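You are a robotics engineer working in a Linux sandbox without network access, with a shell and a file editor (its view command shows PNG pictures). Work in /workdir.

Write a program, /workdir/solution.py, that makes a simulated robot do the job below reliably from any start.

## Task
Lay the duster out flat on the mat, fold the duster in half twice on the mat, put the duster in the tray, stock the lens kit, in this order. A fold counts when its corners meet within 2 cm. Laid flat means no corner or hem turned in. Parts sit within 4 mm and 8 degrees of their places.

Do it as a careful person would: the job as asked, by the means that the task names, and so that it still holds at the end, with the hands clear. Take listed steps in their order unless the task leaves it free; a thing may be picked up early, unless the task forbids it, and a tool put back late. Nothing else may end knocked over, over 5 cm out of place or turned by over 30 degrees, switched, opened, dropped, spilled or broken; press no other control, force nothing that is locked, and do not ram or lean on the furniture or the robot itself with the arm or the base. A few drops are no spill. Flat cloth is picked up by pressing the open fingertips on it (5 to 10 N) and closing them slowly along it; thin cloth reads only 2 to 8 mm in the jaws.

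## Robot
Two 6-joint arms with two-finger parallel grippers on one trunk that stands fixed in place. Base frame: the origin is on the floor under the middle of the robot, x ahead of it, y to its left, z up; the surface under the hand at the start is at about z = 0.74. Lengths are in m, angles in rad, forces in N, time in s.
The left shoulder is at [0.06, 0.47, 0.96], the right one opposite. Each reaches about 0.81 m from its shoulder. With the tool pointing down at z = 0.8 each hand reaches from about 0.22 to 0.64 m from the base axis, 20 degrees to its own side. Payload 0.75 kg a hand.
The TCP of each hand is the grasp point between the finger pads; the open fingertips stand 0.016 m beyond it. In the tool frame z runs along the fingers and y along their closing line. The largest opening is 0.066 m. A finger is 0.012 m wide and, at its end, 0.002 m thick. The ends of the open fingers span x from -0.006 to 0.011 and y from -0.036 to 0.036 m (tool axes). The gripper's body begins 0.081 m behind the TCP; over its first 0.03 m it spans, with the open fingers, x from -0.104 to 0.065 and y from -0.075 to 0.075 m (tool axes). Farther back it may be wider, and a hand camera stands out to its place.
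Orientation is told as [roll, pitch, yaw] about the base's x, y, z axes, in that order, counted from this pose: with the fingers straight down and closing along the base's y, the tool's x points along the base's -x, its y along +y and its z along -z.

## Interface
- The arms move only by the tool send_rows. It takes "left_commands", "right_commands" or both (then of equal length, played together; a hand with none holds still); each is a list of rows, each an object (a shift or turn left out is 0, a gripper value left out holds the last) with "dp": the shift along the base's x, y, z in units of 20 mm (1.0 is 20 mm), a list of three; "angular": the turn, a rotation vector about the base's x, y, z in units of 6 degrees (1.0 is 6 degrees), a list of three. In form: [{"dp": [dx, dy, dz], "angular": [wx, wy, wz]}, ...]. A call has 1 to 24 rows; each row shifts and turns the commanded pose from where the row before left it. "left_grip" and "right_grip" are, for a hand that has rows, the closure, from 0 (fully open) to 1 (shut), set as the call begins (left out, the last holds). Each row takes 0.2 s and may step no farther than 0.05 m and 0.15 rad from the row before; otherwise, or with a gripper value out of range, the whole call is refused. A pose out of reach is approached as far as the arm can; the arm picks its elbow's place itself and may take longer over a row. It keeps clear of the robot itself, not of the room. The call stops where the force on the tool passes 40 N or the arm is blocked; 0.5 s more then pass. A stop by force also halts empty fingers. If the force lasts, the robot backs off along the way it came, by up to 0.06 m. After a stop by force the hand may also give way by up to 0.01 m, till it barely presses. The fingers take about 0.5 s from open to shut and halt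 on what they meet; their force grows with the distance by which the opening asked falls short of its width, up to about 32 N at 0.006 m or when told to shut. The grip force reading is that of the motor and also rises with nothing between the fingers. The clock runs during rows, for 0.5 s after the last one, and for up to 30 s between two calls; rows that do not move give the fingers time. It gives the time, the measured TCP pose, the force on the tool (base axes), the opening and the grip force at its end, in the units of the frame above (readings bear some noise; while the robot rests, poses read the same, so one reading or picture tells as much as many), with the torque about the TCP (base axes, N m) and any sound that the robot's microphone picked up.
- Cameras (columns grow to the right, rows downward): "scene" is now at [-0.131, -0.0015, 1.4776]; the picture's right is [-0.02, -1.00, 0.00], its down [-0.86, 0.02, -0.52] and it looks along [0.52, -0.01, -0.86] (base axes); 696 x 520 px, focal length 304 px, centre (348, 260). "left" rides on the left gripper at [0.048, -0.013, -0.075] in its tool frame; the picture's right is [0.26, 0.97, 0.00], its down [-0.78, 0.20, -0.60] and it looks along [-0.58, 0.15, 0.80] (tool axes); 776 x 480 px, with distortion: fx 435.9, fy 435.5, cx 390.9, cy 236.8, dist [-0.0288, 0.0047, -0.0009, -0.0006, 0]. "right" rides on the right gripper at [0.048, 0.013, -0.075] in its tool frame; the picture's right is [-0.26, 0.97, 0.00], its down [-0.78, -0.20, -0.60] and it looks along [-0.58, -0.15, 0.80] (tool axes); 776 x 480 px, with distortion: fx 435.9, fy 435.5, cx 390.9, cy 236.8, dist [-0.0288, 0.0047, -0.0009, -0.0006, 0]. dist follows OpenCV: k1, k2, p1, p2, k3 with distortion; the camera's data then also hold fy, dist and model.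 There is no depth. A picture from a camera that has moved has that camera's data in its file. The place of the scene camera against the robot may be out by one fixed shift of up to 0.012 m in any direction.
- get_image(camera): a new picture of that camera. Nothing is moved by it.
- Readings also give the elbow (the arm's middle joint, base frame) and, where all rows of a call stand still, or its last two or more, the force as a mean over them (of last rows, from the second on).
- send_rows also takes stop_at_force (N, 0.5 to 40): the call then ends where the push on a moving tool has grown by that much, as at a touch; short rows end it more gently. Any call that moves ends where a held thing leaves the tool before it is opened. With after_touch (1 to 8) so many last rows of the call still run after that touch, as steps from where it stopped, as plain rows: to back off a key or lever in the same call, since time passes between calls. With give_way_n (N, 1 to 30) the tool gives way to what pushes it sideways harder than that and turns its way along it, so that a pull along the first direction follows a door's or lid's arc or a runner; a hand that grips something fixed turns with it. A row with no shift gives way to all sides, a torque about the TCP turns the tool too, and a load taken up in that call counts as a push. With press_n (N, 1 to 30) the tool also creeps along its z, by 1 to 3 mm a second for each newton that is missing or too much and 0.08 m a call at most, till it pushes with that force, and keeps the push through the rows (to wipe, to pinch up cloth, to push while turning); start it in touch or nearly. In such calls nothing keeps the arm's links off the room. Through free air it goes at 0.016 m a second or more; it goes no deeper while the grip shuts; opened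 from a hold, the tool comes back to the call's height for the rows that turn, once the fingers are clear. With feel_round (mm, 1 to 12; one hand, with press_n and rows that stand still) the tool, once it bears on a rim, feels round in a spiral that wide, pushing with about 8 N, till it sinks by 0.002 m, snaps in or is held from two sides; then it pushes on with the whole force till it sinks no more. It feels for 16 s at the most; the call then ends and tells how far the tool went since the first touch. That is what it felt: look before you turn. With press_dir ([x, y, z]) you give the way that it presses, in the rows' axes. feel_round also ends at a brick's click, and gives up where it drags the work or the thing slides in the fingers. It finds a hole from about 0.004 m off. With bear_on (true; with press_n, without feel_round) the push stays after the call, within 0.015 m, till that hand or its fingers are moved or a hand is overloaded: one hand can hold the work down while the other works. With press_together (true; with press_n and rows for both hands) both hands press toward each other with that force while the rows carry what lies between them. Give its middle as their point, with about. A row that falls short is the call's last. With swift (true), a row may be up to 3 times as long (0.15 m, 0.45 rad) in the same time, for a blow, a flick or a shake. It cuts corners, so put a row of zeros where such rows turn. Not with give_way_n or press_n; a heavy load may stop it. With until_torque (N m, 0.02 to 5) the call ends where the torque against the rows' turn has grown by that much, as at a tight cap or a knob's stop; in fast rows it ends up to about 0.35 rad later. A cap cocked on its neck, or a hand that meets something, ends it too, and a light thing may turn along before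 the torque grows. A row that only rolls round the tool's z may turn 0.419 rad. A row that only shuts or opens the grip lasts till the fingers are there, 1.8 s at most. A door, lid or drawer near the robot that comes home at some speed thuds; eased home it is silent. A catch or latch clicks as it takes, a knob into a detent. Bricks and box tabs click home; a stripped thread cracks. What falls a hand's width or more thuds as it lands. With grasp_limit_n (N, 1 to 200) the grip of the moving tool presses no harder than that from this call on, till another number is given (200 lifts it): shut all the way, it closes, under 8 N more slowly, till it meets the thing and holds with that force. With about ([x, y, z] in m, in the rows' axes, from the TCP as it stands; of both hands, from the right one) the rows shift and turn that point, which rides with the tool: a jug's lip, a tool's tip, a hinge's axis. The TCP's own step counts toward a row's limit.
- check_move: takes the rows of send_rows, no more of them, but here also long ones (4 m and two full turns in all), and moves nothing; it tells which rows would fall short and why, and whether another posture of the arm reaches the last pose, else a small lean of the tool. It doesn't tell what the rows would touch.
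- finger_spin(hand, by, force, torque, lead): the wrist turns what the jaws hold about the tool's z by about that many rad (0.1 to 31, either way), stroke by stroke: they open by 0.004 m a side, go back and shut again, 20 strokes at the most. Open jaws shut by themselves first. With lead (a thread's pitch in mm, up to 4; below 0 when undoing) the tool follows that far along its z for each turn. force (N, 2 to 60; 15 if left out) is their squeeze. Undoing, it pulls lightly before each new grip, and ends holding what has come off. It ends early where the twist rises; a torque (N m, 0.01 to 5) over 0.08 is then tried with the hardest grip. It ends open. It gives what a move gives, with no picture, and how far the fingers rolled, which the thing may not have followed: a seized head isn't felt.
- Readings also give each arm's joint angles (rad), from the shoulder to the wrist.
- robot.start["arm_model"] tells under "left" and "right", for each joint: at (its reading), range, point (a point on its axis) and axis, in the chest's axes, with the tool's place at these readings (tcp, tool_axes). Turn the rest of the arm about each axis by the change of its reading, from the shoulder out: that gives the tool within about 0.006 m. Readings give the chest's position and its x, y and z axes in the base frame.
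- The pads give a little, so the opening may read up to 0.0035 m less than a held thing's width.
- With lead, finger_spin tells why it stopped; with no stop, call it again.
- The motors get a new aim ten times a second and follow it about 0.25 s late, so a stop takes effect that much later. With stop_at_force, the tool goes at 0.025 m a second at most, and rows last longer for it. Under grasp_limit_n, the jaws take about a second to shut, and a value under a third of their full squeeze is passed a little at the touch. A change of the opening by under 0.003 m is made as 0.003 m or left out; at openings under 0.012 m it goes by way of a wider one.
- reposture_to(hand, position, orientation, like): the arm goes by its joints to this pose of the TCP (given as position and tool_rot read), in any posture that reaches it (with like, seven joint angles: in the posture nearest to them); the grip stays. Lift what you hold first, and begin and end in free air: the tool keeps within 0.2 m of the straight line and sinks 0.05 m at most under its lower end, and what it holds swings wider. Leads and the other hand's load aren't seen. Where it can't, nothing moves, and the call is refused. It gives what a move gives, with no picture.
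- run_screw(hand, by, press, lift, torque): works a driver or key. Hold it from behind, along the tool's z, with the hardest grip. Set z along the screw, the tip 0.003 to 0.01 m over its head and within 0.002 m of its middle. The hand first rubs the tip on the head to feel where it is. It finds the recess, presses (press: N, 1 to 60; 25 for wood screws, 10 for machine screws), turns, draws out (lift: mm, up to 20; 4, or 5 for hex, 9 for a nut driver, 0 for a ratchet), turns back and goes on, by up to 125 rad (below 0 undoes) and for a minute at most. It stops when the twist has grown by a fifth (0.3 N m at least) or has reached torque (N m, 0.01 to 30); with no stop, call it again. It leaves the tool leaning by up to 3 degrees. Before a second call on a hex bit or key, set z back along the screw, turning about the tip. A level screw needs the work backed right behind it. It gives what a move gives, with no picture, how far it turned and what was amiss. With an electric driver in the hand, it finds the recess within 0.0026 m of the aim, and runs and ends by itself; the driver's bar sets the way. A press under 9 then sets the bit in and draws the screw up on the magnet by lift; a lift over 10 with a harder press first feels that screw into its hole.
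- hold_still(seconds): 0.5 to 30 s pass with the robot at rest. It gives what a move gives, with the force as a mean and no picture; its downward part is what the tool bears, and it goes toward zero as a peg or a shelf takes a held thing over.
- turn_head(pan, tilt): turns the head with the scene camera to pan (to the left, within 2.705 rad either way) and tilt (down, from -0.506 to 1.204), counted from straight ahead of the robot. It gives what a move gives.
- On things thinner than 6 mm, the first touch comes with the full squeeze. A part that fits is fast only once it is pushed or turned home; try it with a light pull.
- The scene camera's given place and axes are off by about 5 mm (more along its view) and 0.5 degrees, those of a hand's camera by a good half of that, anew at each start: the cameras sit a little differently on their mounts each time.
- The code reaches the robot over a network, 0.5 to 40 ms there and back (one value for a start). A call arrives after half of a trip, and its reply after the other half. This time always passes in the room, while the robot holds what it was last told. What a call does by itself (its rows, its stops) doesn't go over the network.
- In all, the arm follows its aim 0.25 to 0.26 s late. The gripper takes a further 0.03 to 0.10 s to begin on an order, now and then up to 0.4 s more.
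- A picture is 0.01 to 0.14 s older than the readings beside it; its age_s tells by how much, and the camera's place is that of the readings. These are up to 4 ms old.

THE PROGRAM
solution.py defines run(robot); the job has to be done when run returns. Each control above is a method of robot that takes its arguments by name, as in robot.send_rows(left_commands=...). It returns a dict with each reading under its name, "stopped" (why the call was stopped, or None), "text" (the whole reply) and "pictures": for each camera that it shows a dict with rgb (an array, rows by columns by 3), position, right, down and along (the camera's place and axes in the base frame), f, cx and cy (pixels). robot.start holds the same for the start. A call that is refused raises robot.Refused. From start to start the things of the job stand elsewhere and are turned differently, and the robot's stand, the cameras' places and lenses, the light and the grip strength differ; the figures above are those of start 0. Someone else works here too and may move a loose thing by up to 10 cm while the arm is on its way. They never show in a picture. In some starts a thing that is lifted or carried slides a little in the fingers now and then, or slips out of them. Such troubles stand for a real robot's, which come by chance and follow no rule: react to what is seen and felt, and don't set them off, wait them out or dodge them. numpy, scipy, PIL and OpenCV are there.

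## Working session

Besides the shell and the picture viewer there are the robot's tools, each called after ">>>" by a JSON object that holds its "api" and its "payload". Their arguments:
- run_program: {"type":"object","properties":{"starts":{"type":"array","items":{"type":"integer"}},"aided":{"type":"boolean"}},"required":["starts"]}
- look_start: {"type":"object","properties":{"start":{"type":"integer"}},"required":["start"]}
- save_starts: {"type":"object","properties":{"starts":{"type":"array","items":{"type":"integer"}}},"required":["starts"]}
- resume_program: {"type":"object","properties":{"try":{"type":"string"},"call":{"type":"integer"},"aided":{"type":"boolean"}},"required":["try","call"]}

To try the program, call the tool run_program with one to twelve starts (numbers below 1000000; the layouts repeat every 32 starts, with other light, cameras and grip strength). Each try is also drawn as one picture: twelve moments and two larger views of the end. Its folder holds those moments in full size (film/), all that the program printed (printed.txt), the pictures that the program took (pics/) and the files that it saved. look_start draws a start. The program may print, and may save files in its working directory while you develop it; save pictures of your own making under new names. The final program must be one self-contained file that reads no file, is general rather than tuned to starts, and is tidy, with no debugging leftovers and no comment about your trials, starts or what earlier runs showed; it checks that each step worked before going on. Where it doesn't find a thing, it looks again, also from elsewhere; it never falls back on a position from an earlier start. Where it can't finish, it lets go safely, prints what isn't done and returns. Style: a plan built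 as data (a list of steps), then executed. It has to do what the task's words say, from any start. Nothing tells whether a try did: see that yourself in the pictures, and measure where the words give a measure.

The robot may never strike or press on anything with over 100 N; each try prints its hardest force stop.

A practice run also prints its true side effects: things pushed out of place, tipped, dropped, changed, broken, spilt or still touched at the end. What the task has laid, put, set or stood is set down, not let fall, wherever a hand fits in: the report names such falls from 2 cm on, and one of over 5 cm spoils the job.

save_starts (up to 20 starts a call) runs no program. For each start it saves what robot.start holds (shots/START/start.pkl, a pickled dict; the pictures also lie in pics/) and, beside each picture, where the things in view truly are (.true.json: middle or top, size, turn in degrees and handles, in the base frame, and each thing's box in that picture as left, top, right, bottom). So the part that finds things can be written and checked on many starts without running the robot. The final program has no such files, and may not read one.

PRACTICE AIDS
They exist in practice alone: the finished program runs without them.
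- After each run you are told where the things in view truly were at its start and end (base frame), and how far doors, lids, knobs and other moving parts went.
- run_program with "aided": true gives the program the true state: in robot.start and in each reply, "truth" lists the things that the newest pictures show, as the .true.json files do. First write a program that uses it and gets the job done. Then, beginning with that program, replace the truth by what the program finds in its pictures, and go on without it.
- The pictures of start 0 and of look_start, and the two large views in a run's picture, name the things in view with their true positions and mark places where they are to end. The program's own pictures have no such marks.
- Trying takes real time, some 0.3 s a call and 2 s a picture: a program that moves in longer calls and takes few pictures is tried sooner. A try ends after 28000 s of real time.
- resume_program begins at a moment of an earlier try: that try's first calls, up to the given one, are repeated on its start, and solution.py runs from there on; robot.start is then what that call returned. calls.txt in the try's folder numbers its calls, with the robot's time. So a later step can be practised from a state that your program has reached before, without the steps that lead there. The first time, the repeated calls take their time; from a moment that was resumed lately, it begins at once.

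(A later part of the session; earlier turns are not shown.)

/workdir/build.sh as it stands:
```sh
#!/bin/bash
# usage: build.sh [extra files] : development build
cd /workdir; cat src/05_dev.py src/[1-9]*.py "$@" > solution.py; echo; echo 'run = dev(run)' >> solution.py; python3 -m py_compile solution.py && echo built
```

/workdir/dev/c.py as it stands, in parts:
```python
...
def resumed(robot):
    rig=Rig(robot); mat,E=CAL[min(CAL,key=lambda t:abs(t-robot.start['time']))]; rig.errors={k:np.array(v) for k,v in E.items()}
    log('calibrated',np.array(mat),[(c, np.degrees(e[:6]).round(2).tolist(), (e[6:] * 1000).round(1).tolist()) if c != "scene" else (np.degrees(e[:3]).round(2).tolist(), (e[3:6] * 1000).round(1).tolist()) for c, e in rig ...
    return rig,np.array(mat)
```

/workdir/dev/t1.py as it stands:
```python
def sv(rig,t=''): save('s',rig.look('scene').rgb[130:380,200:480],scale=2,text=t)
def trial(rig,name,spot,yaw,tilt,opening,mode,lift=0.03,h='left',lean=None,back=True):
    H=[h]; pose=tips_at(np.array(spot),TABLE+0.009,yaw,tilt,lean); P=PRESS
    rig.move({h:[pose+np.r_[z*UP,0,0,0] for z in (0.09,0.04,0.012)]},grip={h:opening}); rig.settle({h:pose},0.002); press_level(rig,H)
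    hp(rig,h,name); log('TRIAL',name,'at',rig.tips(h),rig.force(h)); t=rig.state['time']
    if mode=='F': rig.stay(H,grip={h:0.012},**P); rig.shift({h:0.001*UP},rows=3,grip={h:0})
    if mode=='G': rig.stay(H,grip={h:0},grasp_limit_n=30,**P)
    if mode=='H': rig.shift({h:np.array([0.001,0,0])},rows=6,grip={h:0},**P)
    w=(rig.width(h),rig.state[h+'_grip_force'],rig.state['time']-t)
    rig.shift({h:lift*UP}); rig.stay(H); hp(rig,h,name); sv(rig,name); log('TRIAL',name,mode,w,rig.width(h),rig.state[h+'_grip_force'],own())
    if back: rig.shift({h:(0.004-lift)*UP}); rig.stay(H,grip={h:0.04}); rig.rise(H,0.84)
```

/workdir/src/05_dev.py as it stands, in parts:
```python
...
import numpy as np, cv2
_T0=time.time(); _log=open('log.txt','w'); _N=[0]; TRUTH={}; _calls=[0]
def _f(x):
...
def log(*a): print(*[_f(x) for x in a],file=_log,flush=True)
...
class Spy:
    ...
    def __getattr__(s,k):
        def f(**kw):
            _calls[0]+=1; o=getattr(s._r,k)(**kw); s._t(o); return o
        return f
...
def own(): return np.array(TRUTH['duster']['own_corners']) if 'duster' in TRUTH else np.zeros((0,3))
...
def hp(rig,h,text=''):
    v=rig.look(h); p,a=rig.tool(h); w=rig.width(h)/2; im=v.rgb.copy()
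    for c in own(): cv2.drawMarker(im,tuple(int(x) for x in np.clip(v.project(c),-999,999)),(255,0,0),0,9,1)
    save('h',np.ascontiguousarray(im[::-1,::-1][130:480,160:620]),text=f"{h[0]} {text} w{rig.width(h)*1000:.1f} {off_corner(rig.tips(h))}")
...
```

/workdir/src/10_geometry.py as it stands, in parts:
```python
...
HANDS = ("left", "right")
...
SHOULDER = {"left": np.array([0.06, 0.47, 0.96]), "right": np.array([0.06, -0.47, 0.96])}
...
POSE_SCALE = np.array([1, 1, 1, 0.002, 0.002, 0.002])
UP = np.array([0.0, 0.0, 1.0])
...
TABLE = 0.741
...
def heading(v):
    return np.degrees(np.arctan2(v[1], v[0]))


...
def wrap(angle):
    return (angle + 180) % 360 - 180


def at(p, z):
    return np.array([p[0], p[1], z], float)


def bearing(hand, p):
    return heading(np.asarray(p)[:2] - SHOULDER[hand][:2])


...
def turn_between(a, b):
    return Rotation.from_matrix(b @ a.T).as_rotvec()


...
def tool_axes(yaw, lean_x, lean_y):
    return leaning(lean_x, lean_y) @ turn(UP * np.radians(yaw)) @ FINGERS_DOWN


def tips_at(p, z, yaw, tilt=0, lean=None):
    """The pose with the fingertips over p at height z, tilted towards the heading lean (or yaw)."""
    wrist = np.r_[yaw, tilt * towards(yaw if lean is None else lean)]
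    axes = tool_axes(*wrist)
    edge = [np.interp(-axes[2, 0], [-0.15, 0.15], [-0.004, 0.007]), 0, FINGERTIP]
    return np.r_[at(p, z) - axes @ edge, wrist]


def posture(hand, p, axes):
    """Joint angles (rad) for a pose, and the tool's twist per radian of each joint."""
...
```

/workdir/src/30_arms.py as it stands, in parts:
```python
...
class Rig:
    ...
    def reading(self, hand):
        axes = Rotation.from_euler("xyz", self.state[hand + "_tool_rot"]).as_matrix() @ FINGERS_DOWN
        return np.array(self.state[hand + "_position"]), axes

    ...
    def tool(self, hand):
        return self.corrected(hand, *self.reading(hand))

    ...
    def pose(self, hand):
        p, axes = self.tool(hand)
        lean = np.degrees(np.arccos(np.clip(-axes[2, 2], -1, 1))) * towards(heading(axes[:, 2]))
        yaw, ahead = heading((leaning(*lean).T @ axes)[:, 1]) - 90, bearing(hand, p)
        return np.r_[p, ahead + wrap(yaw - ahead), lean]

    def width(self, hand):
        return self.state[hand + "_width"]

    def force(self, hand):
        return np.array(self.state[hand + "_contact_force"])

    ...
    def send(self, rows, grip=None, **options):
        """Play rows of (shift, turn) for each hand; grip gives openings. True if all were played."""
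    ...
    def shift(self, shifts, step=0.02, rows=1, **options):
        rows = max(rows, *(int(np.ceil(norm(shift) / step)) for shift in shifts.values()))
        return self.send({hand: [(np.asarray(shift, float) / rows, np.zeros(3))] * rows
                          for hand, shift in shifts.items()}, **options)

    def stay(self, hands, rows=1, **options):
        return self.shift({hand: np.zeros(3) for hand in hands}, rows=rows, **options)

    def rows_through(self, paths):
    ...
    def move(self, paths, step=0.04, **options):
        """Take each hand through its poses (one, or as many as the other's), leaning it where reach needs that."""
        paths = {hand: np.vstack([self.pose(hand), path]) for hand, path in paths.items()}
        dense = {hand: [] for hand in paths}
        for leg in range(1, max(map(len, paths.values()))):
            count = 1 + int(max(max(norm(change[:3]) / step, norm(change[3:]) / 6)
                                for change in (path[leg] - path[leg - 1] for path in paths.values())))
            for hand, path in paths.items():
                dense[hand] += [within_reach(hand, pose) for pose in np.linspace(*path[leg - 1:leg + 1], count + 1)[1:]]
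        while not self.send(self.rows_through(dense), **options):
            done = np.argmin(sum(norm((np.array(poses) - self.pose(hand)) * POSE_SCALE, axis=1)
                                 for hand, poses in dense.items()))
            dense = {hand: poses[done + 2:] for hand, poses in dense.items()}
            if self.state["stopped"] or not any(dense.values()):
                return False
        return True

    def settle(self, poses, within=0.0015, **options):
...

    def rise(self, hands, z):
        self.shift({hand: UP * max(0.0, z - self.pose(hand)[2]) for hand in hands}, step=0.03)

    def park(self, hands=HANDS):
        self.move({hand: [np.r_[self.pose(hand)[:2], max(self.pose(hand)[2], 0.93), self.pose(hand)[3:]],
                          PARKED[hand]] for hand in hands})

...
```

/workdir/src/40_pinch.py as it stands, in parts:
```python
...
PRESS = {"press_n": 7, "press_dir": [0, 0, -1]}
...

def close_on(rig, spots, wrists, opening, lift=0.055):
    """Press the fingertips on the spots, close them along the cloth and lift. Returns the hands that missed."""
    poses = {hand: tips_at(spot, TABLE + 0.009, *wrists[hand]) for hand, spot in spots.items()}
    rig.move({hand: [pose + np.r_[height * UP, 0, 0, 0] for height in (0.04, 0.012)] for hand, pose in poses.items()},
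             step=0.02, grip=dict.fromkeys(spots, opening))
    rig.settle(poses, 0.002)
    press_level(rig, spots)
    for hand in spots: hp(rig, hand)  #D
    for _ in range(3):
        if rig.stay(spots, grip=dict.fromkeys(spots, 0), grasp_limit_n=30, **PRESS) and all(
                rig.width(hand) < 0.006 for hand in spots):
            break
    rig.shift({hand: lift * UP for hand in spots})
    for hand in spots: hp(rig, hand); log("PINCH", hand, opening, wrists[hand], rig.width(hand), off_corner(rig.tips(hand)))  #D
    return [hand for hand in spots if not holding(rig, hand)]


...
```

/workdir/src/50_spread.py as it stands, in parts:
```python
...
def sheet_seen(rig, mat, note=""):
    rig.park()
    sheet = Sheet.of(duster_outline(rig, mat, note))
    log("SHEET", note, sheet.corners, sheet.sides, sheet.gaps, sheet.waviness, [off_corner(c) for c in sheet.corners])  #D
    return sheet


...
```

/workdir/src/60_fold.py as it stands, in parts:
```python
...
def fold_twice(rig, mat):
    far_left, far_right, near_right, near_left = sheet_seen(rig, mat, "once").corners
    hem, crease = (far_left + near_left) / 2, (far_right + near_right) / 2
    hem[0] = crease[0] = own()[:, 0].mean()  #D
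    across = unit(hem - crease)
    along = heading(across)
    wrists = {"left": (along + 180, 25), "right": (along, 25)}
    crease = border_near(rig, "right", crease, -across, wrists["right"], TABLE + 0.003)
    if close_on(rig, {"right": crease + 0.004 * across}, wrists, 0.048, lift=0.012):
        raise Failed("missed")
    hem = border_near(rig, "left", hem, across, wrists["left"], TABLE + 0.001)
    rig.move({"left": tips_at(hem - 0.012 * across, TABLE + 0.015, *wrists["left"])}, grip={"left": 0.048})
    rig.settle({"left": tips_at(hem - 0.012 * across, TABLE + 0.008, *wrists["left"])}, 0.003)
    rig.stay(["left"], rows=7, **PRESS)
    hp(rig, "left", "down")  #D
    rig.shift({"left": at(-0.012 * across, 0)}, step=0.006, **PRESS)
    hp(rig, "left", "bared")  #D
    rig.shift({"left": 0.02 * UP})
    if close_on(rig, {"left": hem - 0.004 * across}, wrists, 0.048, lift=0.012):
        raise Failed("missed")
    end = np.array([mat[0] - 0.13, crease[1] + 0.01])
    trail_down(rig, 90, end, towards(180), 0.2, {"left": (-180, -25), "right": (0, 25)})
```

```bash
cd /workdir; python3 - <<'E'
p='src/30_arms.py'; s=open(p).read()
s=s.replace('''        paths = {hand: np.vstack([self.pose(hand), path]) for hand, path in paths.items()}
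        dense''','''        paths = {hand: np.vstack([self.pose(hand), path]) for hand, path in paths.items()}
        for hand, path in paths.items():
            ahead = bearing(hand, path.T)
            path[:, 3] = ahead + wrap(path[:, 3] - ahead)
        dense''')
s=s.replace('''        while not self.send(self.rows_through(dense), **options):
            done = np.argmin(sum(norm((np.array(poses) - self.pose(hand)) * POSE_SCALE, axis=1)
                                 for hand, poses in dense.items()))
            dense = {hand: poses[done + 2:] for hand, poses in dense.items()}
            if self.state["stopped"] or not any(dense.values()):
                return False
        return True
''','''        for _ in range(5):
            if self.send(self.rows_through(dense), **options):
                return True
            done = np.argmin(sum(norm((np.array(poses) - self.pose(hand)) * POSE_SCALE, axis=1)
                                 for hand, poses in dense.items()))
            dense = {hand: poses[done + 2:] for hand, poses in dense.items()}
            if self.state["stopped"] or not any(dense.values()):
                break
        return False
''')
s=s.replace('''    def rise(self''','''    def miss(self, hand, pose):
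        """The turn and the shift that would take a hand to a pose."""
        p, axes = self.tool(hand)
        return np.r_[turn_between(axes, tool_axes(*pose[3:])), pose[:3] - p]

    def swoop(self, fixes, drop, **options):
        """Back off with every joint and come straight down again, moved by a fix, so that the joints stick as before."""
        rows = {}
        for hand, fix in fixes.items():
            twists = posture(hand, *self.reading(hand))[1]
            way = np.where(np.linalg.solve(twists, np.r_[0, 0, 0, UP]) < -0.5, -1, 1)
            up = np.r_[0, 0, 0, UP] * drop
            aside = twists @ (way * np.radians([1.2, 0.8, 0.8, 3, 3, 3]))
            aside[5] = 0.006
            steps = [up, aside, (fix - aside) / 2, (fix - aside) / 2, -up * 0.4, -up * 0.3, -up * 0.3]
            rows[hand] = [(step[3:], step[:3]) for step in steps]
        return self.send(rows, **options)

    def rise(self''')
open(p,'w').write(s)
p='src/10_geometry.py'; s=open(p).read()
s=s.replace('''    return heading(np.asarray(p)[:2] - SHOULDER[hand][:2])''','''    return heading((p[0] - SHOULDER[hand][0], p[1] - SHOULDER[hand][1]))''')
open(p,'w').write(s)
p='src/05_dev.py'; s=open(p).read()
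s=s.replace("_calls[0]+=1; o=","_calls[0]+=1; assert _calls[0]<MAXCALLS[0],'too many calls'; o=").replace("_calls=[0]","_calls=[0]; MAXCALLS=[150]")
open(p,'w').write(s)
E
cat > dev/l.sh <<'E'
#!/bin/bash
# l.sh RUN_START [max lines] [width] : log without picture lines, capped
grep -v '  pic' /workdir/runs/${1/_/_start}/log.txt | cut -c1-${3:-230} | head -${2:-70}
E
chmod +x dev/l.sh
cat > dev/x7.py <<'E'
def run(robot):
    rig,mat=resumed(robot)
    for spots,wr in [({'right':(0.442,0.03)},{'right':(90,25)}),({'left':(0.442,0.14)},{'left':(-90,25)}),({'left':(0.44,0.33),'right':(0.40,0.03)},{'left':(90,10),'right':(90,12)})]:
        P={h:tips_at(p,TABLE+0.002,*wr[h]) for h,p in spots.items()}
        rig.move({h:[p+np.r_[z*UP,0,0,0] for z in (0.1,0.012)] for h,p in P.items()},grip=dict.fromkeys(P,0.048))
        def E(t): log('E',t,*[(h,(m[3:]*1000).round(1).tolist(),np.degrees(m[:3]).round(1).tolist(),rig.force(h)) for h in P for m in [rig.miss(h,P[h])]])
        E('near')
        for k in range(4):
            rig.swoop({h:rig.miss(h,P[h])*[1,1,1,1,1,k==0] for h in P},0.015); E(k)
        rig.stay(P,rows=4,**PRESS); E('press')
        rig.rise(P,0.86); rig.park()
E
./build.sh dev/c.py dev/t1.py dev/x7.py
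```

```text
built
```

>>> {"api": "resume_program", "payload": {"try": "030_start1", "call": 165, "aided": true}}

```text
start 1: the program ran to its end; ended at 297 s after 24 calls; force stops 0; side effects: none; picture: runs/032_start1/film.png
truly, at the start (base frame, m): duster middle [0.448, 0.166, 0.763], its own corners [[0.369, 0.222, 0.741], [0.459, 0.182, 0.742], [0.532, 0.06, 0.741], [0.54, 0.192, 0.742]], 20% lying open; mat top [0.463, 0.189, 0.741], turned -90.0 degrees; tray top [0.403, -0.136, 0.744], turned -90.0 degrees; lens spray bottle middle [0.439, -0.324, 0.788], turned 95.0 degrees; lens brush middle [0.584, -0.278, 0.79], turned -62.0 degrees; air blower middle [0.647, -0.208, 0.79], turned 89.0 degrees; swab tube middle [0.651, -0.292, 0.78], turned 47.0 degrees; tray middle [0.435, -0.136, 0.752], turned -90.0 degrees
truly, at the end (base frame, m): duster middle [0.437, 0.081, 0.743], its own corners [[0.284, 0.158, 0.747], [0.291, 0.156, 0.747], [0.578, 0.154, 0.745], [0.599, 0.151, 0.745]], 49% lying open; mat top [0.463, 0.189, 0.741], turned -90.0 degrees; tray top [0.403, -0.138, 0.744], turned -91.0 degrees; lens spray bottle middle [0.439, -0.324, 0.788], turned 95.0 degrees; lens brush middle [0.584, -0.278, 0.79], turned -62.0 degrees; air blower middle [0.647, -0.208, 0.79], turned 89.0 degrees; swab tube middle [0.651, -0.292, 0.78], turned 47.0 degrees; thumb nut middle [0.348, 0.534, 0.747], turned -90.0 degrees; thumb nut middle [0.423, 0.534, 0.747], turned -90.0 degrees; thumb nut middle [0.383, 0.599, 0.747], turned -90.0 degrees; screw terminal middle [0.323, 0.684, 0.756], turned -90.0 degrees; screw terminal middle [0.323, 0.716, 0.756], turned -90.0 degrees; supply module middle [0.473, 0.644, 0.761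], turned -95.0 degrees; clamp bar middle [0.538, 0.539, 0.744], turned 0.0 degrees; tray middle [0.435, -0.138, 0.752], turned -91.0 degrees
```

```bash
cd /workdir; dev/l.sh 032_1 100 | grep -v '^  >'
```

```text
calibrated [0.461, 0.189] [[[0.05, -0.12, 0.11], [-8.3, 0.6, 5.0]], ['left', [1.33, -0.38, 0.01, -2.41, 1.55, -2.09], [6.1, -0.4, -6.5]], ['right', [0.02, -0.58, 0.73, 0.16, -0.22, -0.05], [4.1, 0.7, -1.0]]] rms
E near ['right', [-0.6, 5.0, -6.3], [0.1, -0.5, 0.1], [0.0, -0.2, 0.9]]
E 0 ['right', [7.0, -3.1, -2.3], [0.1, -0.3, -0.6], [-3.8, -4.5, 5.4]]
E 1 ['right', [-0.7, 1.3, -2.3], [0.0, 0.2, 0.1], [-3.3, -3.1, 4.0]]
E 2 ['right', [0.7, -1.7, -2.7], [-0.1, -0.2, -0.1], [-3.4, -3.6, 4.0]]
E 3 ['right', [0.5, -0.6, -2.4], [0.2, 0.1, 0.1], [-2.1, -1.8, 3.3]]
E press ['right', [-0.9, -1.9, -2.3], [-0.3, 0.3, 0.2], [-3.0, -2.3, 6.4]]
E near ['left', [1.0, -2.5, -8.5], [0.3, -0.3, -0.2], [-0.2, 0.0, 0.9]]
E 0 ['left', [2.4, -2.3, -3.0], [-0.1, -0.4, -0.0], [-4.4, 3.4, 8.1]]
E 1 ['left', [-0.6, -1.1, -2.9], [-0.1, -0.1, -0.1], [-4.0, 4.0, 8.2]]
E 2 ['left', [-0.2, 1.4, -2.8], [0.2, 0.2, 0.1], [-2.9, 3.0, 7.7]]
E 3 ['left', [-0.4, -0.7, -2.6], [0.1, -0.2, -0.1], [-4.5, 3.1, 9.1]]
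E press ['left', [-0.5, -0.4, -2.6], [0.1, -0.2, -0.1], [-3.2, 3.8, 6.3]]
E near ['left', [3.2, -3.3, -14.1], [-0.5, -0.5, -1.0], [1.1, -0.5, 1.0]] ['right', [-0.7, 6.2, -7.9], [0.1, -0.8, 1.0], [-0.7, -0.1, 1.4]]
E 0 ['left', [3.5, -2.4, -0.5], [-0.3, -0.6, -0.1], [-7.4, 3.1, 10.4]] ['right', [6.9, -4.0, -1.9], [0.1, -0.6, -1.0], [-2.8, -4.7, 4.4]]
E 1 ['left', [0.4, -0.0, -0.1], [-0.4, -0.2, -0.1], [-7.6, 2.8, 12.7]] ['right', [-1.1, 0.5, -1.7], [-0.2, 0.1, 0.4], [-2.1, -3.0, 4.1]]
E 2 ['left', [-3.3, 0.3, -0.2], [0.3, 0.5, 0.2], [-2.9, 1.6, 7.0]] ['right', [1.0, 0.2, -1.6], [0.2, 0.0, -0.1], [-4.1, -5.1, 5.5]]
E 3 ['left', [0.9, -0.1, -0.3], [-0.2, -0.3, -0.2], [-3.4, 2.3, 8.8]] ['right', [0.3, -0.9, -1.6], [0.1, -0.2, -0.3], [-4.4, -4.1, 5.6]]
E press ['left', [0.8, -0.1, -0.2], [-0.2, -0.3, -0.2], [-5.0, 2.3, 8.0]] ['right', [-1.1, -2.5, -1.4], [-0.3, 0.2, -0.3], [-4.8, -5.9, 8.2]]
```

```bash
cd /workdir; python3 - <<'E'
p='src/40_pinch.py'; s=open(p).read()
s=s.replace('''def close_on(rig''','''def touch_down(rig, spots, wrists, opening):
    """Press the level fingertips on the spots, after rehearsing the way in the air."""
    hover = 0.016
    poses = {hand: tips_at(spot, TABLE + hover, *wrists[hand]) for hand, spot in spots.items()}
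    rig.move({hand: [pose + np.r_[height * UP, 0, 0, 0] for height in (0.03, 0.004)] for hand, pose in poses.items()},
             step=0.03, grip=dict.fromkeys(spots, opening))
    for _ in range(2):
        rig.swoop({hand: rig.miss(hand, pose) for hand, pose in poses.items()}, 0.015)
    rig.swoop({hand: rig.miss(hand, pose) * 0.7 for hand, pose in poses.items()}, 0.015, deeper=hover)
    rig.stay(spots, rows=4, **PRESS)
    log("TOUCH", *[(h, (m[3:] * 1000 - [0, 0, hover * 1000]).round(1).tolist(), np.degrees(m[:3]).round(1).tolist(), rig.force(h)) for h in poses for m in [rig.miss(h, poses[h])]])  #D


def shut_on(rig, hands):
    for hand in hands: hp(rig, hand)  #D
    for _ in range(3):
        if rig.stay(hands, grip=dict.fromkeys(hands, 0), grasp_limit_n=30, **PRESS) and all(
                rig.width(hand) < 0.006 for hand in hands):
            break
    for hand in hands: hp(rig, hand)  #D


def close_on(rig''')
open(p,'w').write(s)
p='src/30_arms.py'; s=open(p).read()
s=s.replace("def swoop(self, fixes, drop, **options):","def swoop(self, fixes, drop, deeper=0.0, **options):")
s=s.replace("steps = [up, aside, (fix - aside) / 2, (fix - aside) / 2, -up * 0.4, -up * 0.3, -up * 0.3]","steps = [up, aside] + [(fix - aside) / 2] * 2 + [-up / 3] * round(3 + 3 * deeper / drop)")
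open(p,'w').write(s)
p='src/60_fold.py'; s=open(p).read()
a=s.index('    wrists = {"left": (along + 180, 25)'); b=s.index('    end = np.array([mat[0] - 0.13')
s=s[:a]+'''    wrists = {"left": (along - 180, 25), "right": (along, 25)}
    crease[1], hem[1] = 0.006, 0.158  #D
    rig.move({"left": tips_at(hem, 0.86, *wrists["left"])})
    touch_down(rig, {"left": hem - 0.012 * across}, wrists, 0.048)
    hp(rig, "left", "down")  #D
    rig.shift({"left": at(-0.012 * across, 0)}, step=0.006, **PRESS)
    hp(rig, "left", "bared")  #D
    rig.shift({"left": 0.03 * UP})
    hp(rig, "left", "bared"); log(own())  #D
    rig.move({"right": tips_at(crease, 0.86, *wrists["right"])})
    touch_down(rig, {"left": hem - 0.001 * across, "right": crease - 0.002 * across}, wrists, 0.048)
    shut_on(rig, HANDS)
'''+s[b:]
s=s.replace('{"left": (-180, -25), "right": (0, 25)}','{"left": (-180, -25), "right": (0, 25)}')
open(p,'w').write(s)
E
cat > dev/x7.py <<'E'
def run(robot):
    rig,mat=resumed(robot); fold_twice(rig,mat); sheet_seen(rig,mat,'twice'); sv(rig)
E
./build.sh dev/c.py dev/t1.py dev/x7.py
```

```text
built
```

>>> {"api": "resume_program", "payload": {"try": "030_start1", "call": 165, "aided": true}}

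```text
start 1: the program ran to its end; ended at 294 s after 38 calls; force stops 0; side effects: none; picture: runs/033_start1/film.png
truly, at the start (base frame, m): duster middle [0.448, 0.166, 0.763], its own corners [[0.369, 0.222, 0.741], [0.459, 0.182, 0.742], [0.532, 0.06, 0.741], [0.54, 0.192, 0.742]], 20% lying open; mat top [0.463, 0.189, 0.741], turned -90.0 degrees; tray top [0.403, -0.136, 0.744], turned -90.0 degrees; lens spray bottle middle [0.439, -0.324, 0.788], turned 95.0 degrees; lens brush middle [0.584, -0.278, 0.79], turned -62.0 degrees; air blower middle [0.647, -0.208, 0.79], turned 89.0 degrees; swab tube middle [0.651, -0.292, 0.78], turned 47.0 degrees; tray middle [0.435, -0.136, 0.752], turned -90.0 degrees
truly, at the end (base frame, m): duster middle [0.425, 0.143, 0.748], its own corners [[0.438, 0.255, 0.741], [0.448, 0.246, 0.741], [0.449, 0.235, 0.748], [0.454, 0.234, 0.748]], 25% lying open; mat top [0.463, 0.189, 0.741], turned -90.0 degrees; tray top [0.403, -0.138, 0.744], turned -91.0 degrees; lens spray bottle middle [0.439, -0.324, 0.788], turned 95.0 degrees; lens brush middle [0.584, -0.278, 0.79], turned -62.0 degrees; air blower middle [0.647, -0.208, 0.79], turned 89.0 degrees; swab tube middle [0.651, -0.292, 0.78], turned 47.0 degrees; thumb nut middle [0.348, 0.534, 0.747], turned -90.0 degrees; thumb nut middle [0.423, 0.534, 0.747], turned -90.0 degrees; thumb nut middle [0.383, 0.599, 0.747], turned -90.0 degrees; screw terminal middle [0.323, 0.684, 0.756], turned -90.0 degrees; screw terminal middle [0.323, 0.716, 0.756], turned -90.0 degrees; supply module middle [0.473, 0.644, 0.761], turned -95.0 degrees; clamp bar middle [0.538, 0.539, 0.744], turned 0.0 degrees; tray middle [0.435, -0.138, 0.752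], turned -91.0 degrees
```

```bash
cd /workdir; dev/l.sh 033_1 60 280; python3 dev/m.py 033 4 440 h,s,v
```

```text
calibrated [0.461, 0.189] [[[0.05, -0.12, 0.11], [-8.3, 0.6, 5.0]], ['left', [1.33, -0.38, 0.01, -2.41, 1.55, -2.09], [6.1, -0.4, -6.5]], ['right', [0.02, -0.58, 0.73, 0.16, -0.22, -0.05], [4.1, 0.7, -1.0]]] rms
  > 1 242.2 l [0.248, 0.45, 1.05] [-10, 10, 0] F[1.9, -0.8, 1.2] w0.0198/0.0 r [0.25, -0.331, 1.051] [30, 9, 5] F[1.5, 0.4, 1.1] w0.0201/0.0  
TOP once A=0.0504 [[[0.284, 0.158, 0.746], [0.287, 0.159, 0.747], [0.6, 0.158, 0.743], [0.599, 0.158, 0.742]], 0.5, 0.753]
SHEET once [[0.601, 0.16], [0.603, 0.004], [0.279, 0.004], [0.279, 0.16]] [0.156, 0.324, 0.157, 0.322] [0.006, 0.0, 0.007, 0.005] 0.0042 [[2, 2], [2, 154], [0, 154], [0, 5]]
  > 3 245.8 l [0.439, 0.166, 0.87] [-89, -1, -24] F[-2.5, 2.1, 1.2] w0.0198/0.1  
  > 4 247.2 l [0.446, 0.147, 0.783] [-90, 1, -26] F[0.1, 0.8, 0.1] w0.048/0.2  
  > 5 249.1 l [0.44, 0.148, 0.772] [-90, -1, -25] F[-2.1, 0.0, 1.8] w0.048/0.1  
  > 6 251.0 l [0.443, 0.146, 0.775] [-90, 0, -25] F[-0.9, 1.5, 1.3] w0.048/0.0  
  > 7 253.5 l [0.443, 0.145, 0.763] [-90, 0, -25] F[-3.8, 3.8, 9.3] w0.0477/0.0  
  > 8 254.8 l [0.443, 0.145, 0.763] [-90, 0, -26] F[-3.6, 3.7, 7.3] w0.0477/0.2  
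TOUCH ['left', [-1.0, 1.7, -4.7], [0.5, 0.4, -0.1], [-3.6, 3.7, 7.3]]
  > 10 255.8 l [0.447, 0.137, 0.763] [-90, 1, -26] F[-3.4, 5.2, 8.6] w0.048/0.1  
  > 12 256.7 l [0.44, 0.135, 0.776] [-90, -1, -25] F[3.1, -0.6, -1.8] w0.048/0.1  
[[0.284, 0.158, 0.747], [0.292, 0.16, 0.747], [0.599, 0.156, 0.743], [0.598, 0.158, 0.743]]
  > 14 259.4 r [0.443, -0.003, 0.87] [89, -1, 25] F[-2.4, -2.7, 0.5] w0.0201/0.1  
  > 15 260.8 l [0.444, 0.151, 0.793] [-91, 1, -26] F[0.3, 0.4, 1.5] w0.048/0.0 r [0.444, 0.008, 0.783] [90, 0, 25] F[-0.4, -0.5, 1.3] w0.0484/0.1  
  > 16 262.7 l [0.445, 0.162, 0.773] [-89, 0, -25] F[0.6, -0.4, 0.9] w0.048/0.1 r [0.437, 0.008, 0.773] [91, 0, 25] F[0.2, 0.3, 1.6] w0.0484/0.1  
  > 17 264.6 l [0.441, 0.158, 0.773] [-90, 0, -25] F[-0.7, 0.6, 1.8] w0.048/0.0 r [0.442, 0.002, 0.774] [90, 0, 25] F[0.4, -0.4, 1.1] w0.0484/0.0  
  > 18 267.1 l [0.441, 0.158, 0.762] [-90, 0, -25] F[-4.1, 4.6, 7.0] w0.0477/0.1 r [0.441, 0.003, 0.761] [90, -1, 25] F[-5.6, -6.5, 8.3] w0.0477/0.1  
  > 19 268.4 l [0.442, 0.158, 0.762] [-90, 0, -25] F[-4.5, 4.4, 7.9] w0.0477/0.0 r [0.442, 0.003, 0.761] [90, 0, 25] F[-5.4, -6.7, 7.4] w0.0477/0.1  
TOUCH ['left', [0.8, -0.8, -3.9], [-0.0, 0.2, 0.2], [-4.5, 4.4, 7.9]] ['right', [0.7, 0.6, -2.7], [-0.1, -0.6, 0.3], [-5.4, -6.7, 7.4]]
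  > 22 274.0 l [0.445, 0.156, 0.762] [-91, 0, -25] F[-1.0, 2.8, 8.7] w0.0022/8.0 r [0.447, 0.002, 0.761] [90, 0, 26] F[-2.4, -4.7, 8.0] w0.0/25.6  
  > 25 277.4 l [0.525, 0.157, 0.925] [-89, -1, -24] F[-3.7, 2.4, -1.2] w0.0019/7.2 r [0.521, 0.016, 0.923] [90, 13, 38] F[-4.4, -3.9, -0.2] w0.0/25.9  
HUNG [[0.543, 0.235, 0.785], [0.539, 0.234, 0.782], [0.557, 0.193, 0.764], [0.551, 0.194, 0.768]] 0.1253 0.1426
  > 27 282.8 l [0.335, 0.157, 0.783] [-90, 13, -16] F[0.8, -0.8, 0.5] w0.0019/7.2 r [0.331, 0.007, 0.767] [90, 20, 24] F[2.2, 2.4, -2.0] w0.0/25.3  
  > 28 283.7 l [0.329, 0.157, 0.774] [-90, 12, -16] F[1.8, -0.9, 1.2] w0.0019/8.3 r [0.325, 0.012, 0.769] [89, 20, 24] F[-1.0, -0.1, -2.3] w0.0/26.0  
  > 29 284.9 l [0.328, 0.157, 0.773] [-90, 12, -16] F[1.5, 0.2, 1.5] w0.0022/8.5 r [0.326, 0.016, 0.772] [90, 20, 25] F[0.7, 0.3, -1.7] w0.0/25.7  
  > 30 285.8 l [0.327, 0.158, 0.772] [-90, 12, -15] F[0.6, 0.7, 0.8] w0.0022/8.4 r [0.326, 0.016, 0.772] [90, 20, 25] F[0.1, 0.9, -1.6] w0.0/25.4  
  > 31 286.9 l [0.326, 0.156, 0.772] [-90, 12, -16] F[0.6, 0.5, 2.2] w0.0019/7.6 r [0.325, 0.017, 0.772] [90, 20, 25] F[0.1, -0.9, -1.3] w0.0/26.1  
DOWN [[0.438, 0.255, 0.741], [0.448, 0.246, 0.741], [0.448, 0.236, 0.749], [0.453, 0.234, 0.749]] 0.1285
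  > 33 287.9 l [0.325, 0.156, 0.772] [-90, 12, -16] F[-1.6, 0.4, 0.7] w0.0198/0.1 r [0.325, 0.017, 0.773] [90, 20, 25] F[-0.1, 0.2, -2.1] w0.0201/0.2  
  > 34 289.0 l [0.308, 0.157, 0.775] [-90, 11, -15] F[1.0, -1.6, -3.4] w0.0198/0.1 r [0.307, 0.02, 0.782] [89, 20, 25] F[1.0, 3.1, -2.2] w0.0201/0.1  
  > 35 290.1 l [0.302, 0.159, 0.855] [-91, 10, -15] F[0.4, 0.8, -1.3] w0.0198/0.1 r [0.306, 0.018, 0.854] [89, 20, 25] F[-0.2, 0.2, -1.8] w0.0201/0.0  
  > 36 293.8 l [0.251, 0.442, 1.056] [-11, 10, 2] F[0.8, 0.0, -1.7] w0.0198/0.0 r [0.251, -0.318, 1.072] [31, 11, 5] F[1.6, 0.6, -0.2] w0.0201/0.1  
TOP twice A=0.0244 [[[0.438, 0.255, 0.741], [0.448, 0.246, 0.741], [0.449, 0.235, 0.748], [0.454, 0.234, 0.748]], 0.25, 0.776]
SHEET twice [[0.439, 0.259], [0.544, 0.122], [0.425, 0.033], [0.313, 0.157]] [0.172, 0.149, 0.167, 0.162] [0.007, 0.03, 0.008, 0.009] 0.0258 [[0, 4], [3, 144], [3, 203], [2, 157]]
(1760, 1214)
```

View /workdir/pics/a.png

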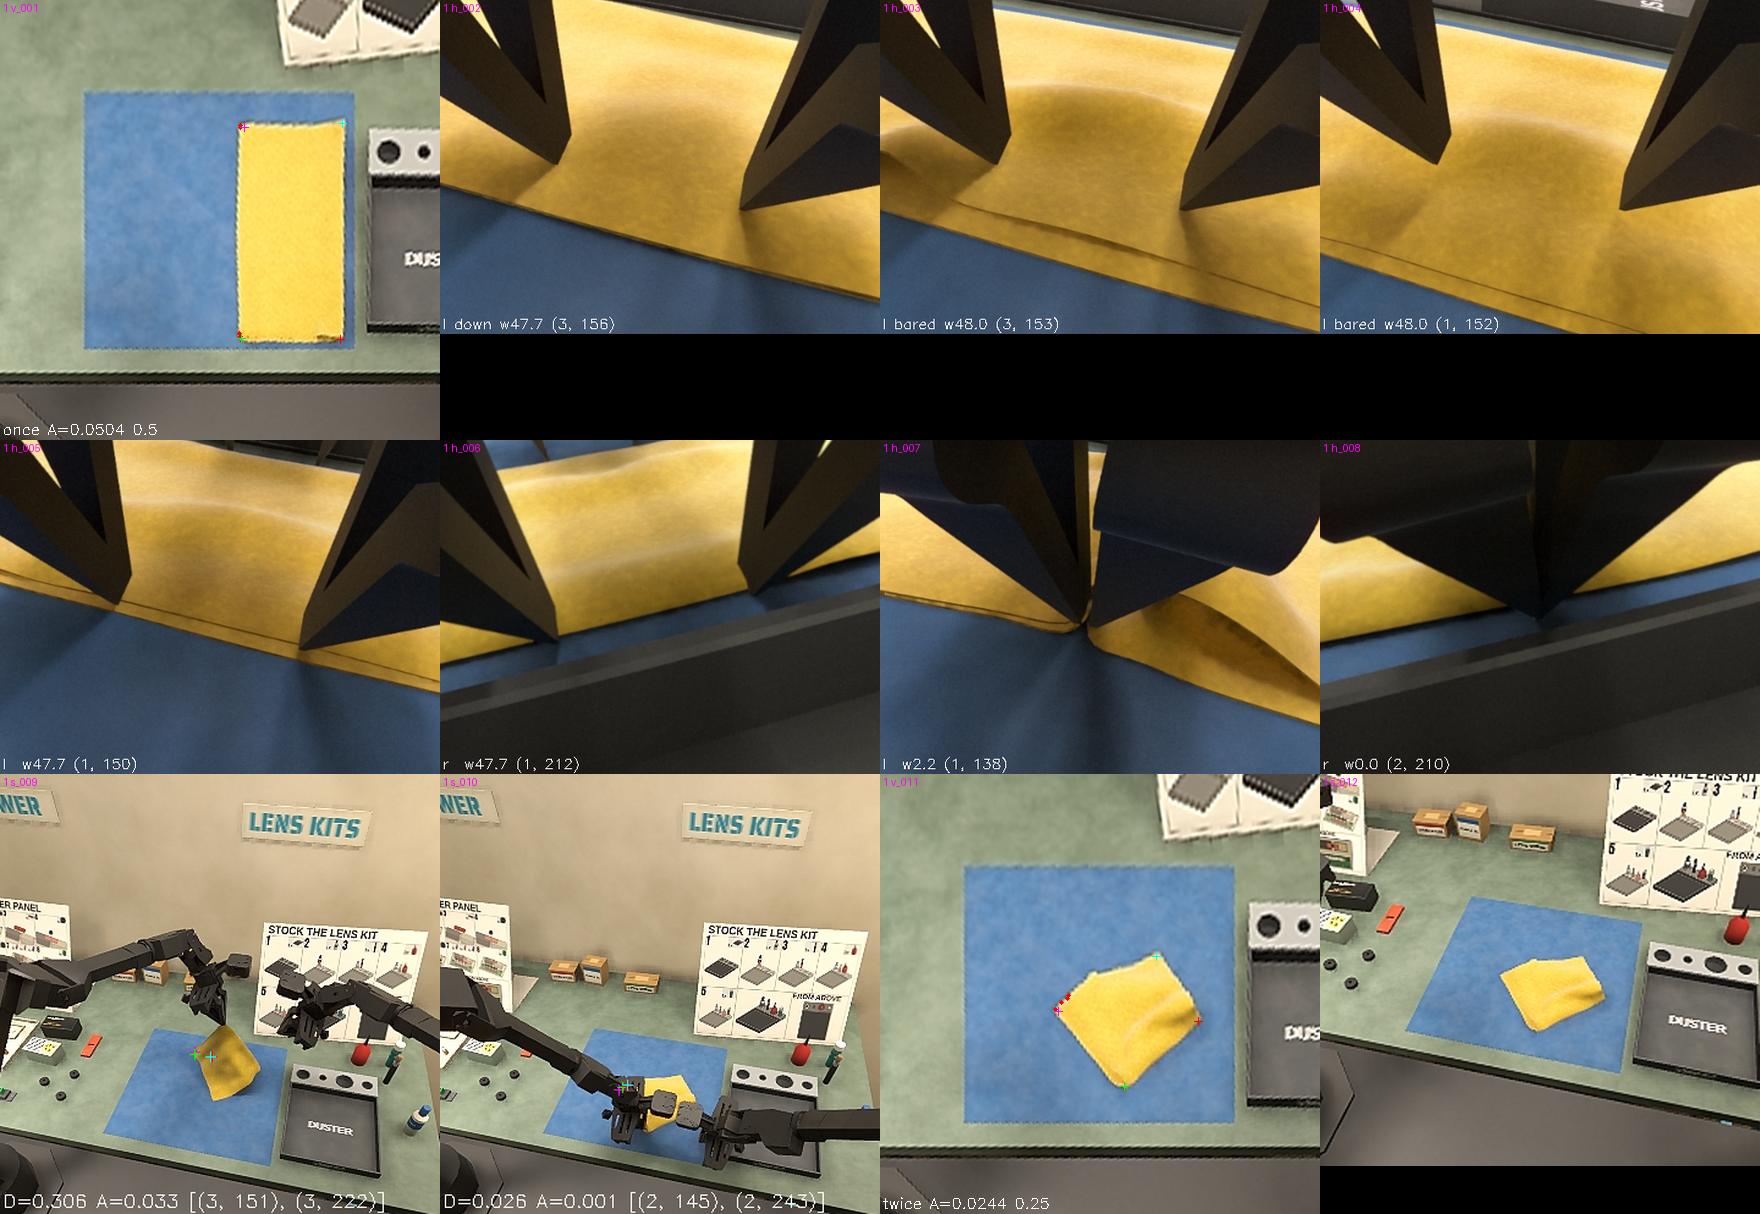

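```bash
cd /workdir; sed -i 's/"right": crease - 0.002 \* across}/"right": crease + 0.003 * across}/' src/60_fold.py; ./build.sh dev/c.py dev/t1.py dev/x7.py
```

```text
built
```

>>> {"api": "resume_program", "payload": {"try": "030_start1", "call": 165, "aided": true}}

```text
start 1: the program ran to its end; ended at 294 s after 38 calls; force stops 0; side effects: none; picture: runs/034_start1/film.png
truly, at the start (base frame, m): duster middle [0.448, 0.166, 0.763], its own corners [[0.369, 0.222, 0.741], [0.459, 0.182, 0.742], [0.532, 0.06, 0.741], [0.54, 0.192, 0.742]], 20% lying open; mat top [0.463, 0.189, 0.741], turned -90.0 degrees; tray top [0.403, -0.136, 0.744], turned -90.0 degrees; lens spray bottle middle [0.439, -0.324, 0.788], turned 95.0 degrees; lens brush middle [0.584, -0.278, 0.79], turned -62.0 degrees; air blower middle [0.647, -0.208, 0.79], turned 89.0 degrees; swab tube middle [0.651, -0.292, 0.78], turned 47.0 degrees; tray middle [0.435, -0.136, 0.752], turned -90.0 degrees
truly, at the end (base frame, m): duster middle [0.402, 0.078, 0.744], its own corners [[0.477, 0.155, 0.741], [0.455, 0.151, 0.741], [0.477, 0.147, 0.747], [0.478, 0.152, 0.747]], 25% lying open; mat top [0.463, 0.189, 0.741], turned -90.0 degrees; tray top [0.403, -0.138, 0.744], turned -91.0 degrees; lens spray bottle middle [0.439, -0.324, 0.788], turned 95.0 degrees; lens brush middle [0.584, -0.278, 0.79], turned -62.0 degrees; air blower middle [0.647, -0.208, 0.79], turned 89.0 degrees; swab tube middle [0.651, -0.292, 0.78], turned 47.0 degrees; thumb nut middle [0.348, 0.534, 0.747], turned -90.0 degrees; thumb nut middle [0.423, 0.534, 0.747], turned -90.0 degrees; thumb nut middle [0.383, 0.599, 0.747], turned -90.0 degrees; screw terminal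 middle [0.323, 0.684, 0.756], turned -90.0 degrees; screw terminal middle [0.323, 0.716, 0.756], turned -90.0 degrees; supply module middle [0.473, 0.644, 0.761], turned -95.0 degrees; clamp bar middle [0.538, 0.539, 0.744], turned 0.0 degrees; tray middle [0.435, -0.138, 0.752], turned -91.0 degrees
```

```bash
cd /workdir; dev/l.sh 034_1 60 250 | tail -22; python3 dev/m.py 034 4 440 h,s,v 5 12
```

```text
  > 14 259.5 r [0.444, -0.003, 0.869] [89, -1, 24] F[-3.3, -3.0, 0.3] w0.0201/0.0  
  > 15 260.8 l [0.443, 0.151, 0.793] [-90, 1, -26] F[-1.0, -0.8, 1.1] w0.048/0.1 r [0.444, 0.013, 0.784] [90, 0, 25] F[0.6, 0.9, 0.5] w0.0484/0.0  
  > 16 262.7 l [0.445, 0.161, 0.774] [-89, 0, -25] F[0.8, -0.1, 1.0] w0.048/0.0 r [0.436, 0.014, 0.772] [90, 0, 25] F[0.0, 0.6, 1.5] w0.0484/0.0  
  > 17 264.6 l [0.44, 0.16, 0.771] [-90, 0, -25] F[-2.1, 0.7, 1.1] w0.048/0.1 r [0.44, 0.005, 0.772] [90, 0, 25] F[-2.1, -1.7, 1.0] w0.0484/0.1  
  > 18 267.1 l [0.442, 0.158, 0.762] [-90, 0, -25] F[-4.3, 3.9, 7.4] w0.0477/0.0 r [0.444, 0.01, 0.762] [90, 0, 25] F[-3.3, -3.9, 3.3] w0.048/0.1  
  > 19 269.0 l [0.442, 0.158, 0.762] [-90, 0, -25] F[-4.7, 4.3, 8.4] w0.0474/0.1 r [0.446, 0.011, 0.762] [90, 0, 26] F[-3.4, -4.0, 8.2] w0.0474/0.1  
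TOUCH ['left', [0.3, -0.7, -3.9], [0.4, 0.2, 0.1], [-4.7, 4.3, 8.4]] ['right', [-3.7, -2.3, -4.0], [-1.0, 0.2, 0.2], [-3.4, -4.0, 8.2]]
  > 22 274.5 l [0.445, 0.156, 0.763] [-90, 0, -26] F[-2.8, 2.7, 8.1] w0.0047/3.4 r [0.445, 0.015, 0.763] [90, 1, 26] F[-1.8, -0.7, 8.6] w0.0015/33.2  
  > 25 277.9 l [0.525, 0.143, 0.927] [-91, -1, -24] F[-4.4, 1.8, 0.3] w0.0015/33.3 r [0.525, 0.009, 0.921] [90, 13, 38] F[-3.8, -4.1, 0.0] w0.0015/33.0  
HUNG [[0.529, 0.153, 0.761], [0.529, 0.155, 0.785], [0.546, 0.14, 0.764], [0.552, 0.15, 0.766]] 0.1188 0.129
  > 27 282.9 l [0.336, 0.143, 0.782] [-90, 13, -16] F[0.8, -0.9, 0.9] w0.0015/33.4 r [0.331, 0.008, 0.768] [90, 20, 24] F[1.9, 2.9, -2.7] w0.0015/33.1  
  > 28 283.8 l [0.329, 0.146, 0.775] [-89, 13, -15] F[1.0, 2.6, 2.2] w0.0015/33.1 r [0.327, 0.009, 0.767] [90, 20, 24] F[-0.3, -3.4, -2.2] w0.0015/32.8  
  > 29 285.0 l [0.33, 0.147, 0.772] [-90, 12, -16] F[-0.1, 7.7, 6.0] w0.0015/33.5 r [0.329, 0.009, 0.769] [90, 20, 24] F[-1.7, -10.7, -3.3] w0.0015/32.6  
  > 30 286.1 l [0.332, 0.148, 0.772] [-89, 13, -15] F[1.0, 11.0, 7.5] w0.0015/33.2 r [0.33, 0.011, 0.77] [89, 20, 24] F[-0.1, -12.1, -5.3] w0.0015/33.6  
  > 31 287.2 l [0.332, 0.148, 0.772] [-89, 13, -15] F[0.2, 15.7, 7.9] w0.0015/32.6 r [0.33, 0.011, 0.77] [89, 20, 25] F[0.0, -19.2, -5.7] w0.0015/32.5  
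DOWN [[0.477, 0.155, 0.741], [0.455, 0.151, 0.741], [0.478, 0.147, 0.747], [0.478, 0.153, 0.747]] 0.1258
  > 33 288.2 l [0.331, 0.148, 0.771] [-89, 12, -15] F[0.2, 17.4, 8.0] w0.0198/0.0 r [0.331, 0.011, 0.77] [89, 20, 25] F[-1.5, -19.7, -5.4] w0.0198/0.1  
  > 34 289.3 l [0.316, 0.152, 0.774] [-89, 12, -14] F[2.4, 14.2, 2.7] w0.0198/0.1 r [0.316, 0.013, 0.772] [89, 20, 24] F[2.3, -12.1, -6.3] w0.0198/0.0  
  > 35 290.4 l [0.309, 0.155, 0.856] [-88, 11, -14] F[0.1, 21.5, 2.9] w0.0198/0.0 r [0.313, 0.013, 0.854] [89, 20, 24] F[-2.7, -21.7, -6.0] w0.0198/0.0  
  > 36 294.2 l [0.235, 0.427, 1.056] [-14, 11, 1] F[-0.3, -0.3, -1.9] w0.0198/0.1 r [0.236, -0.3, 1.088] [32, 14, 6] F[1.1, 1.1, 0.5] w0.0198/0.0  
TOP twice A=0.0240 [[[0.477, 0.155, 0.741], [0.455, 0.151, 0.741], [0.477, 0.147, 0.747], [0.478, 0.152, 0.747]], 0.25, 0.762]
SHEET twice [[0.477, 0.154], [0.483, -0.008], [0.333, 0.003], [0.317, 0.151]] [0.163, 0.15, 0.149, 0.16] [0.003, 0.004, 0.001, 0.008] 0.0057 [[0, 1], [2, 155], [1, 192], [1, 138]]
(1760, 774)
```

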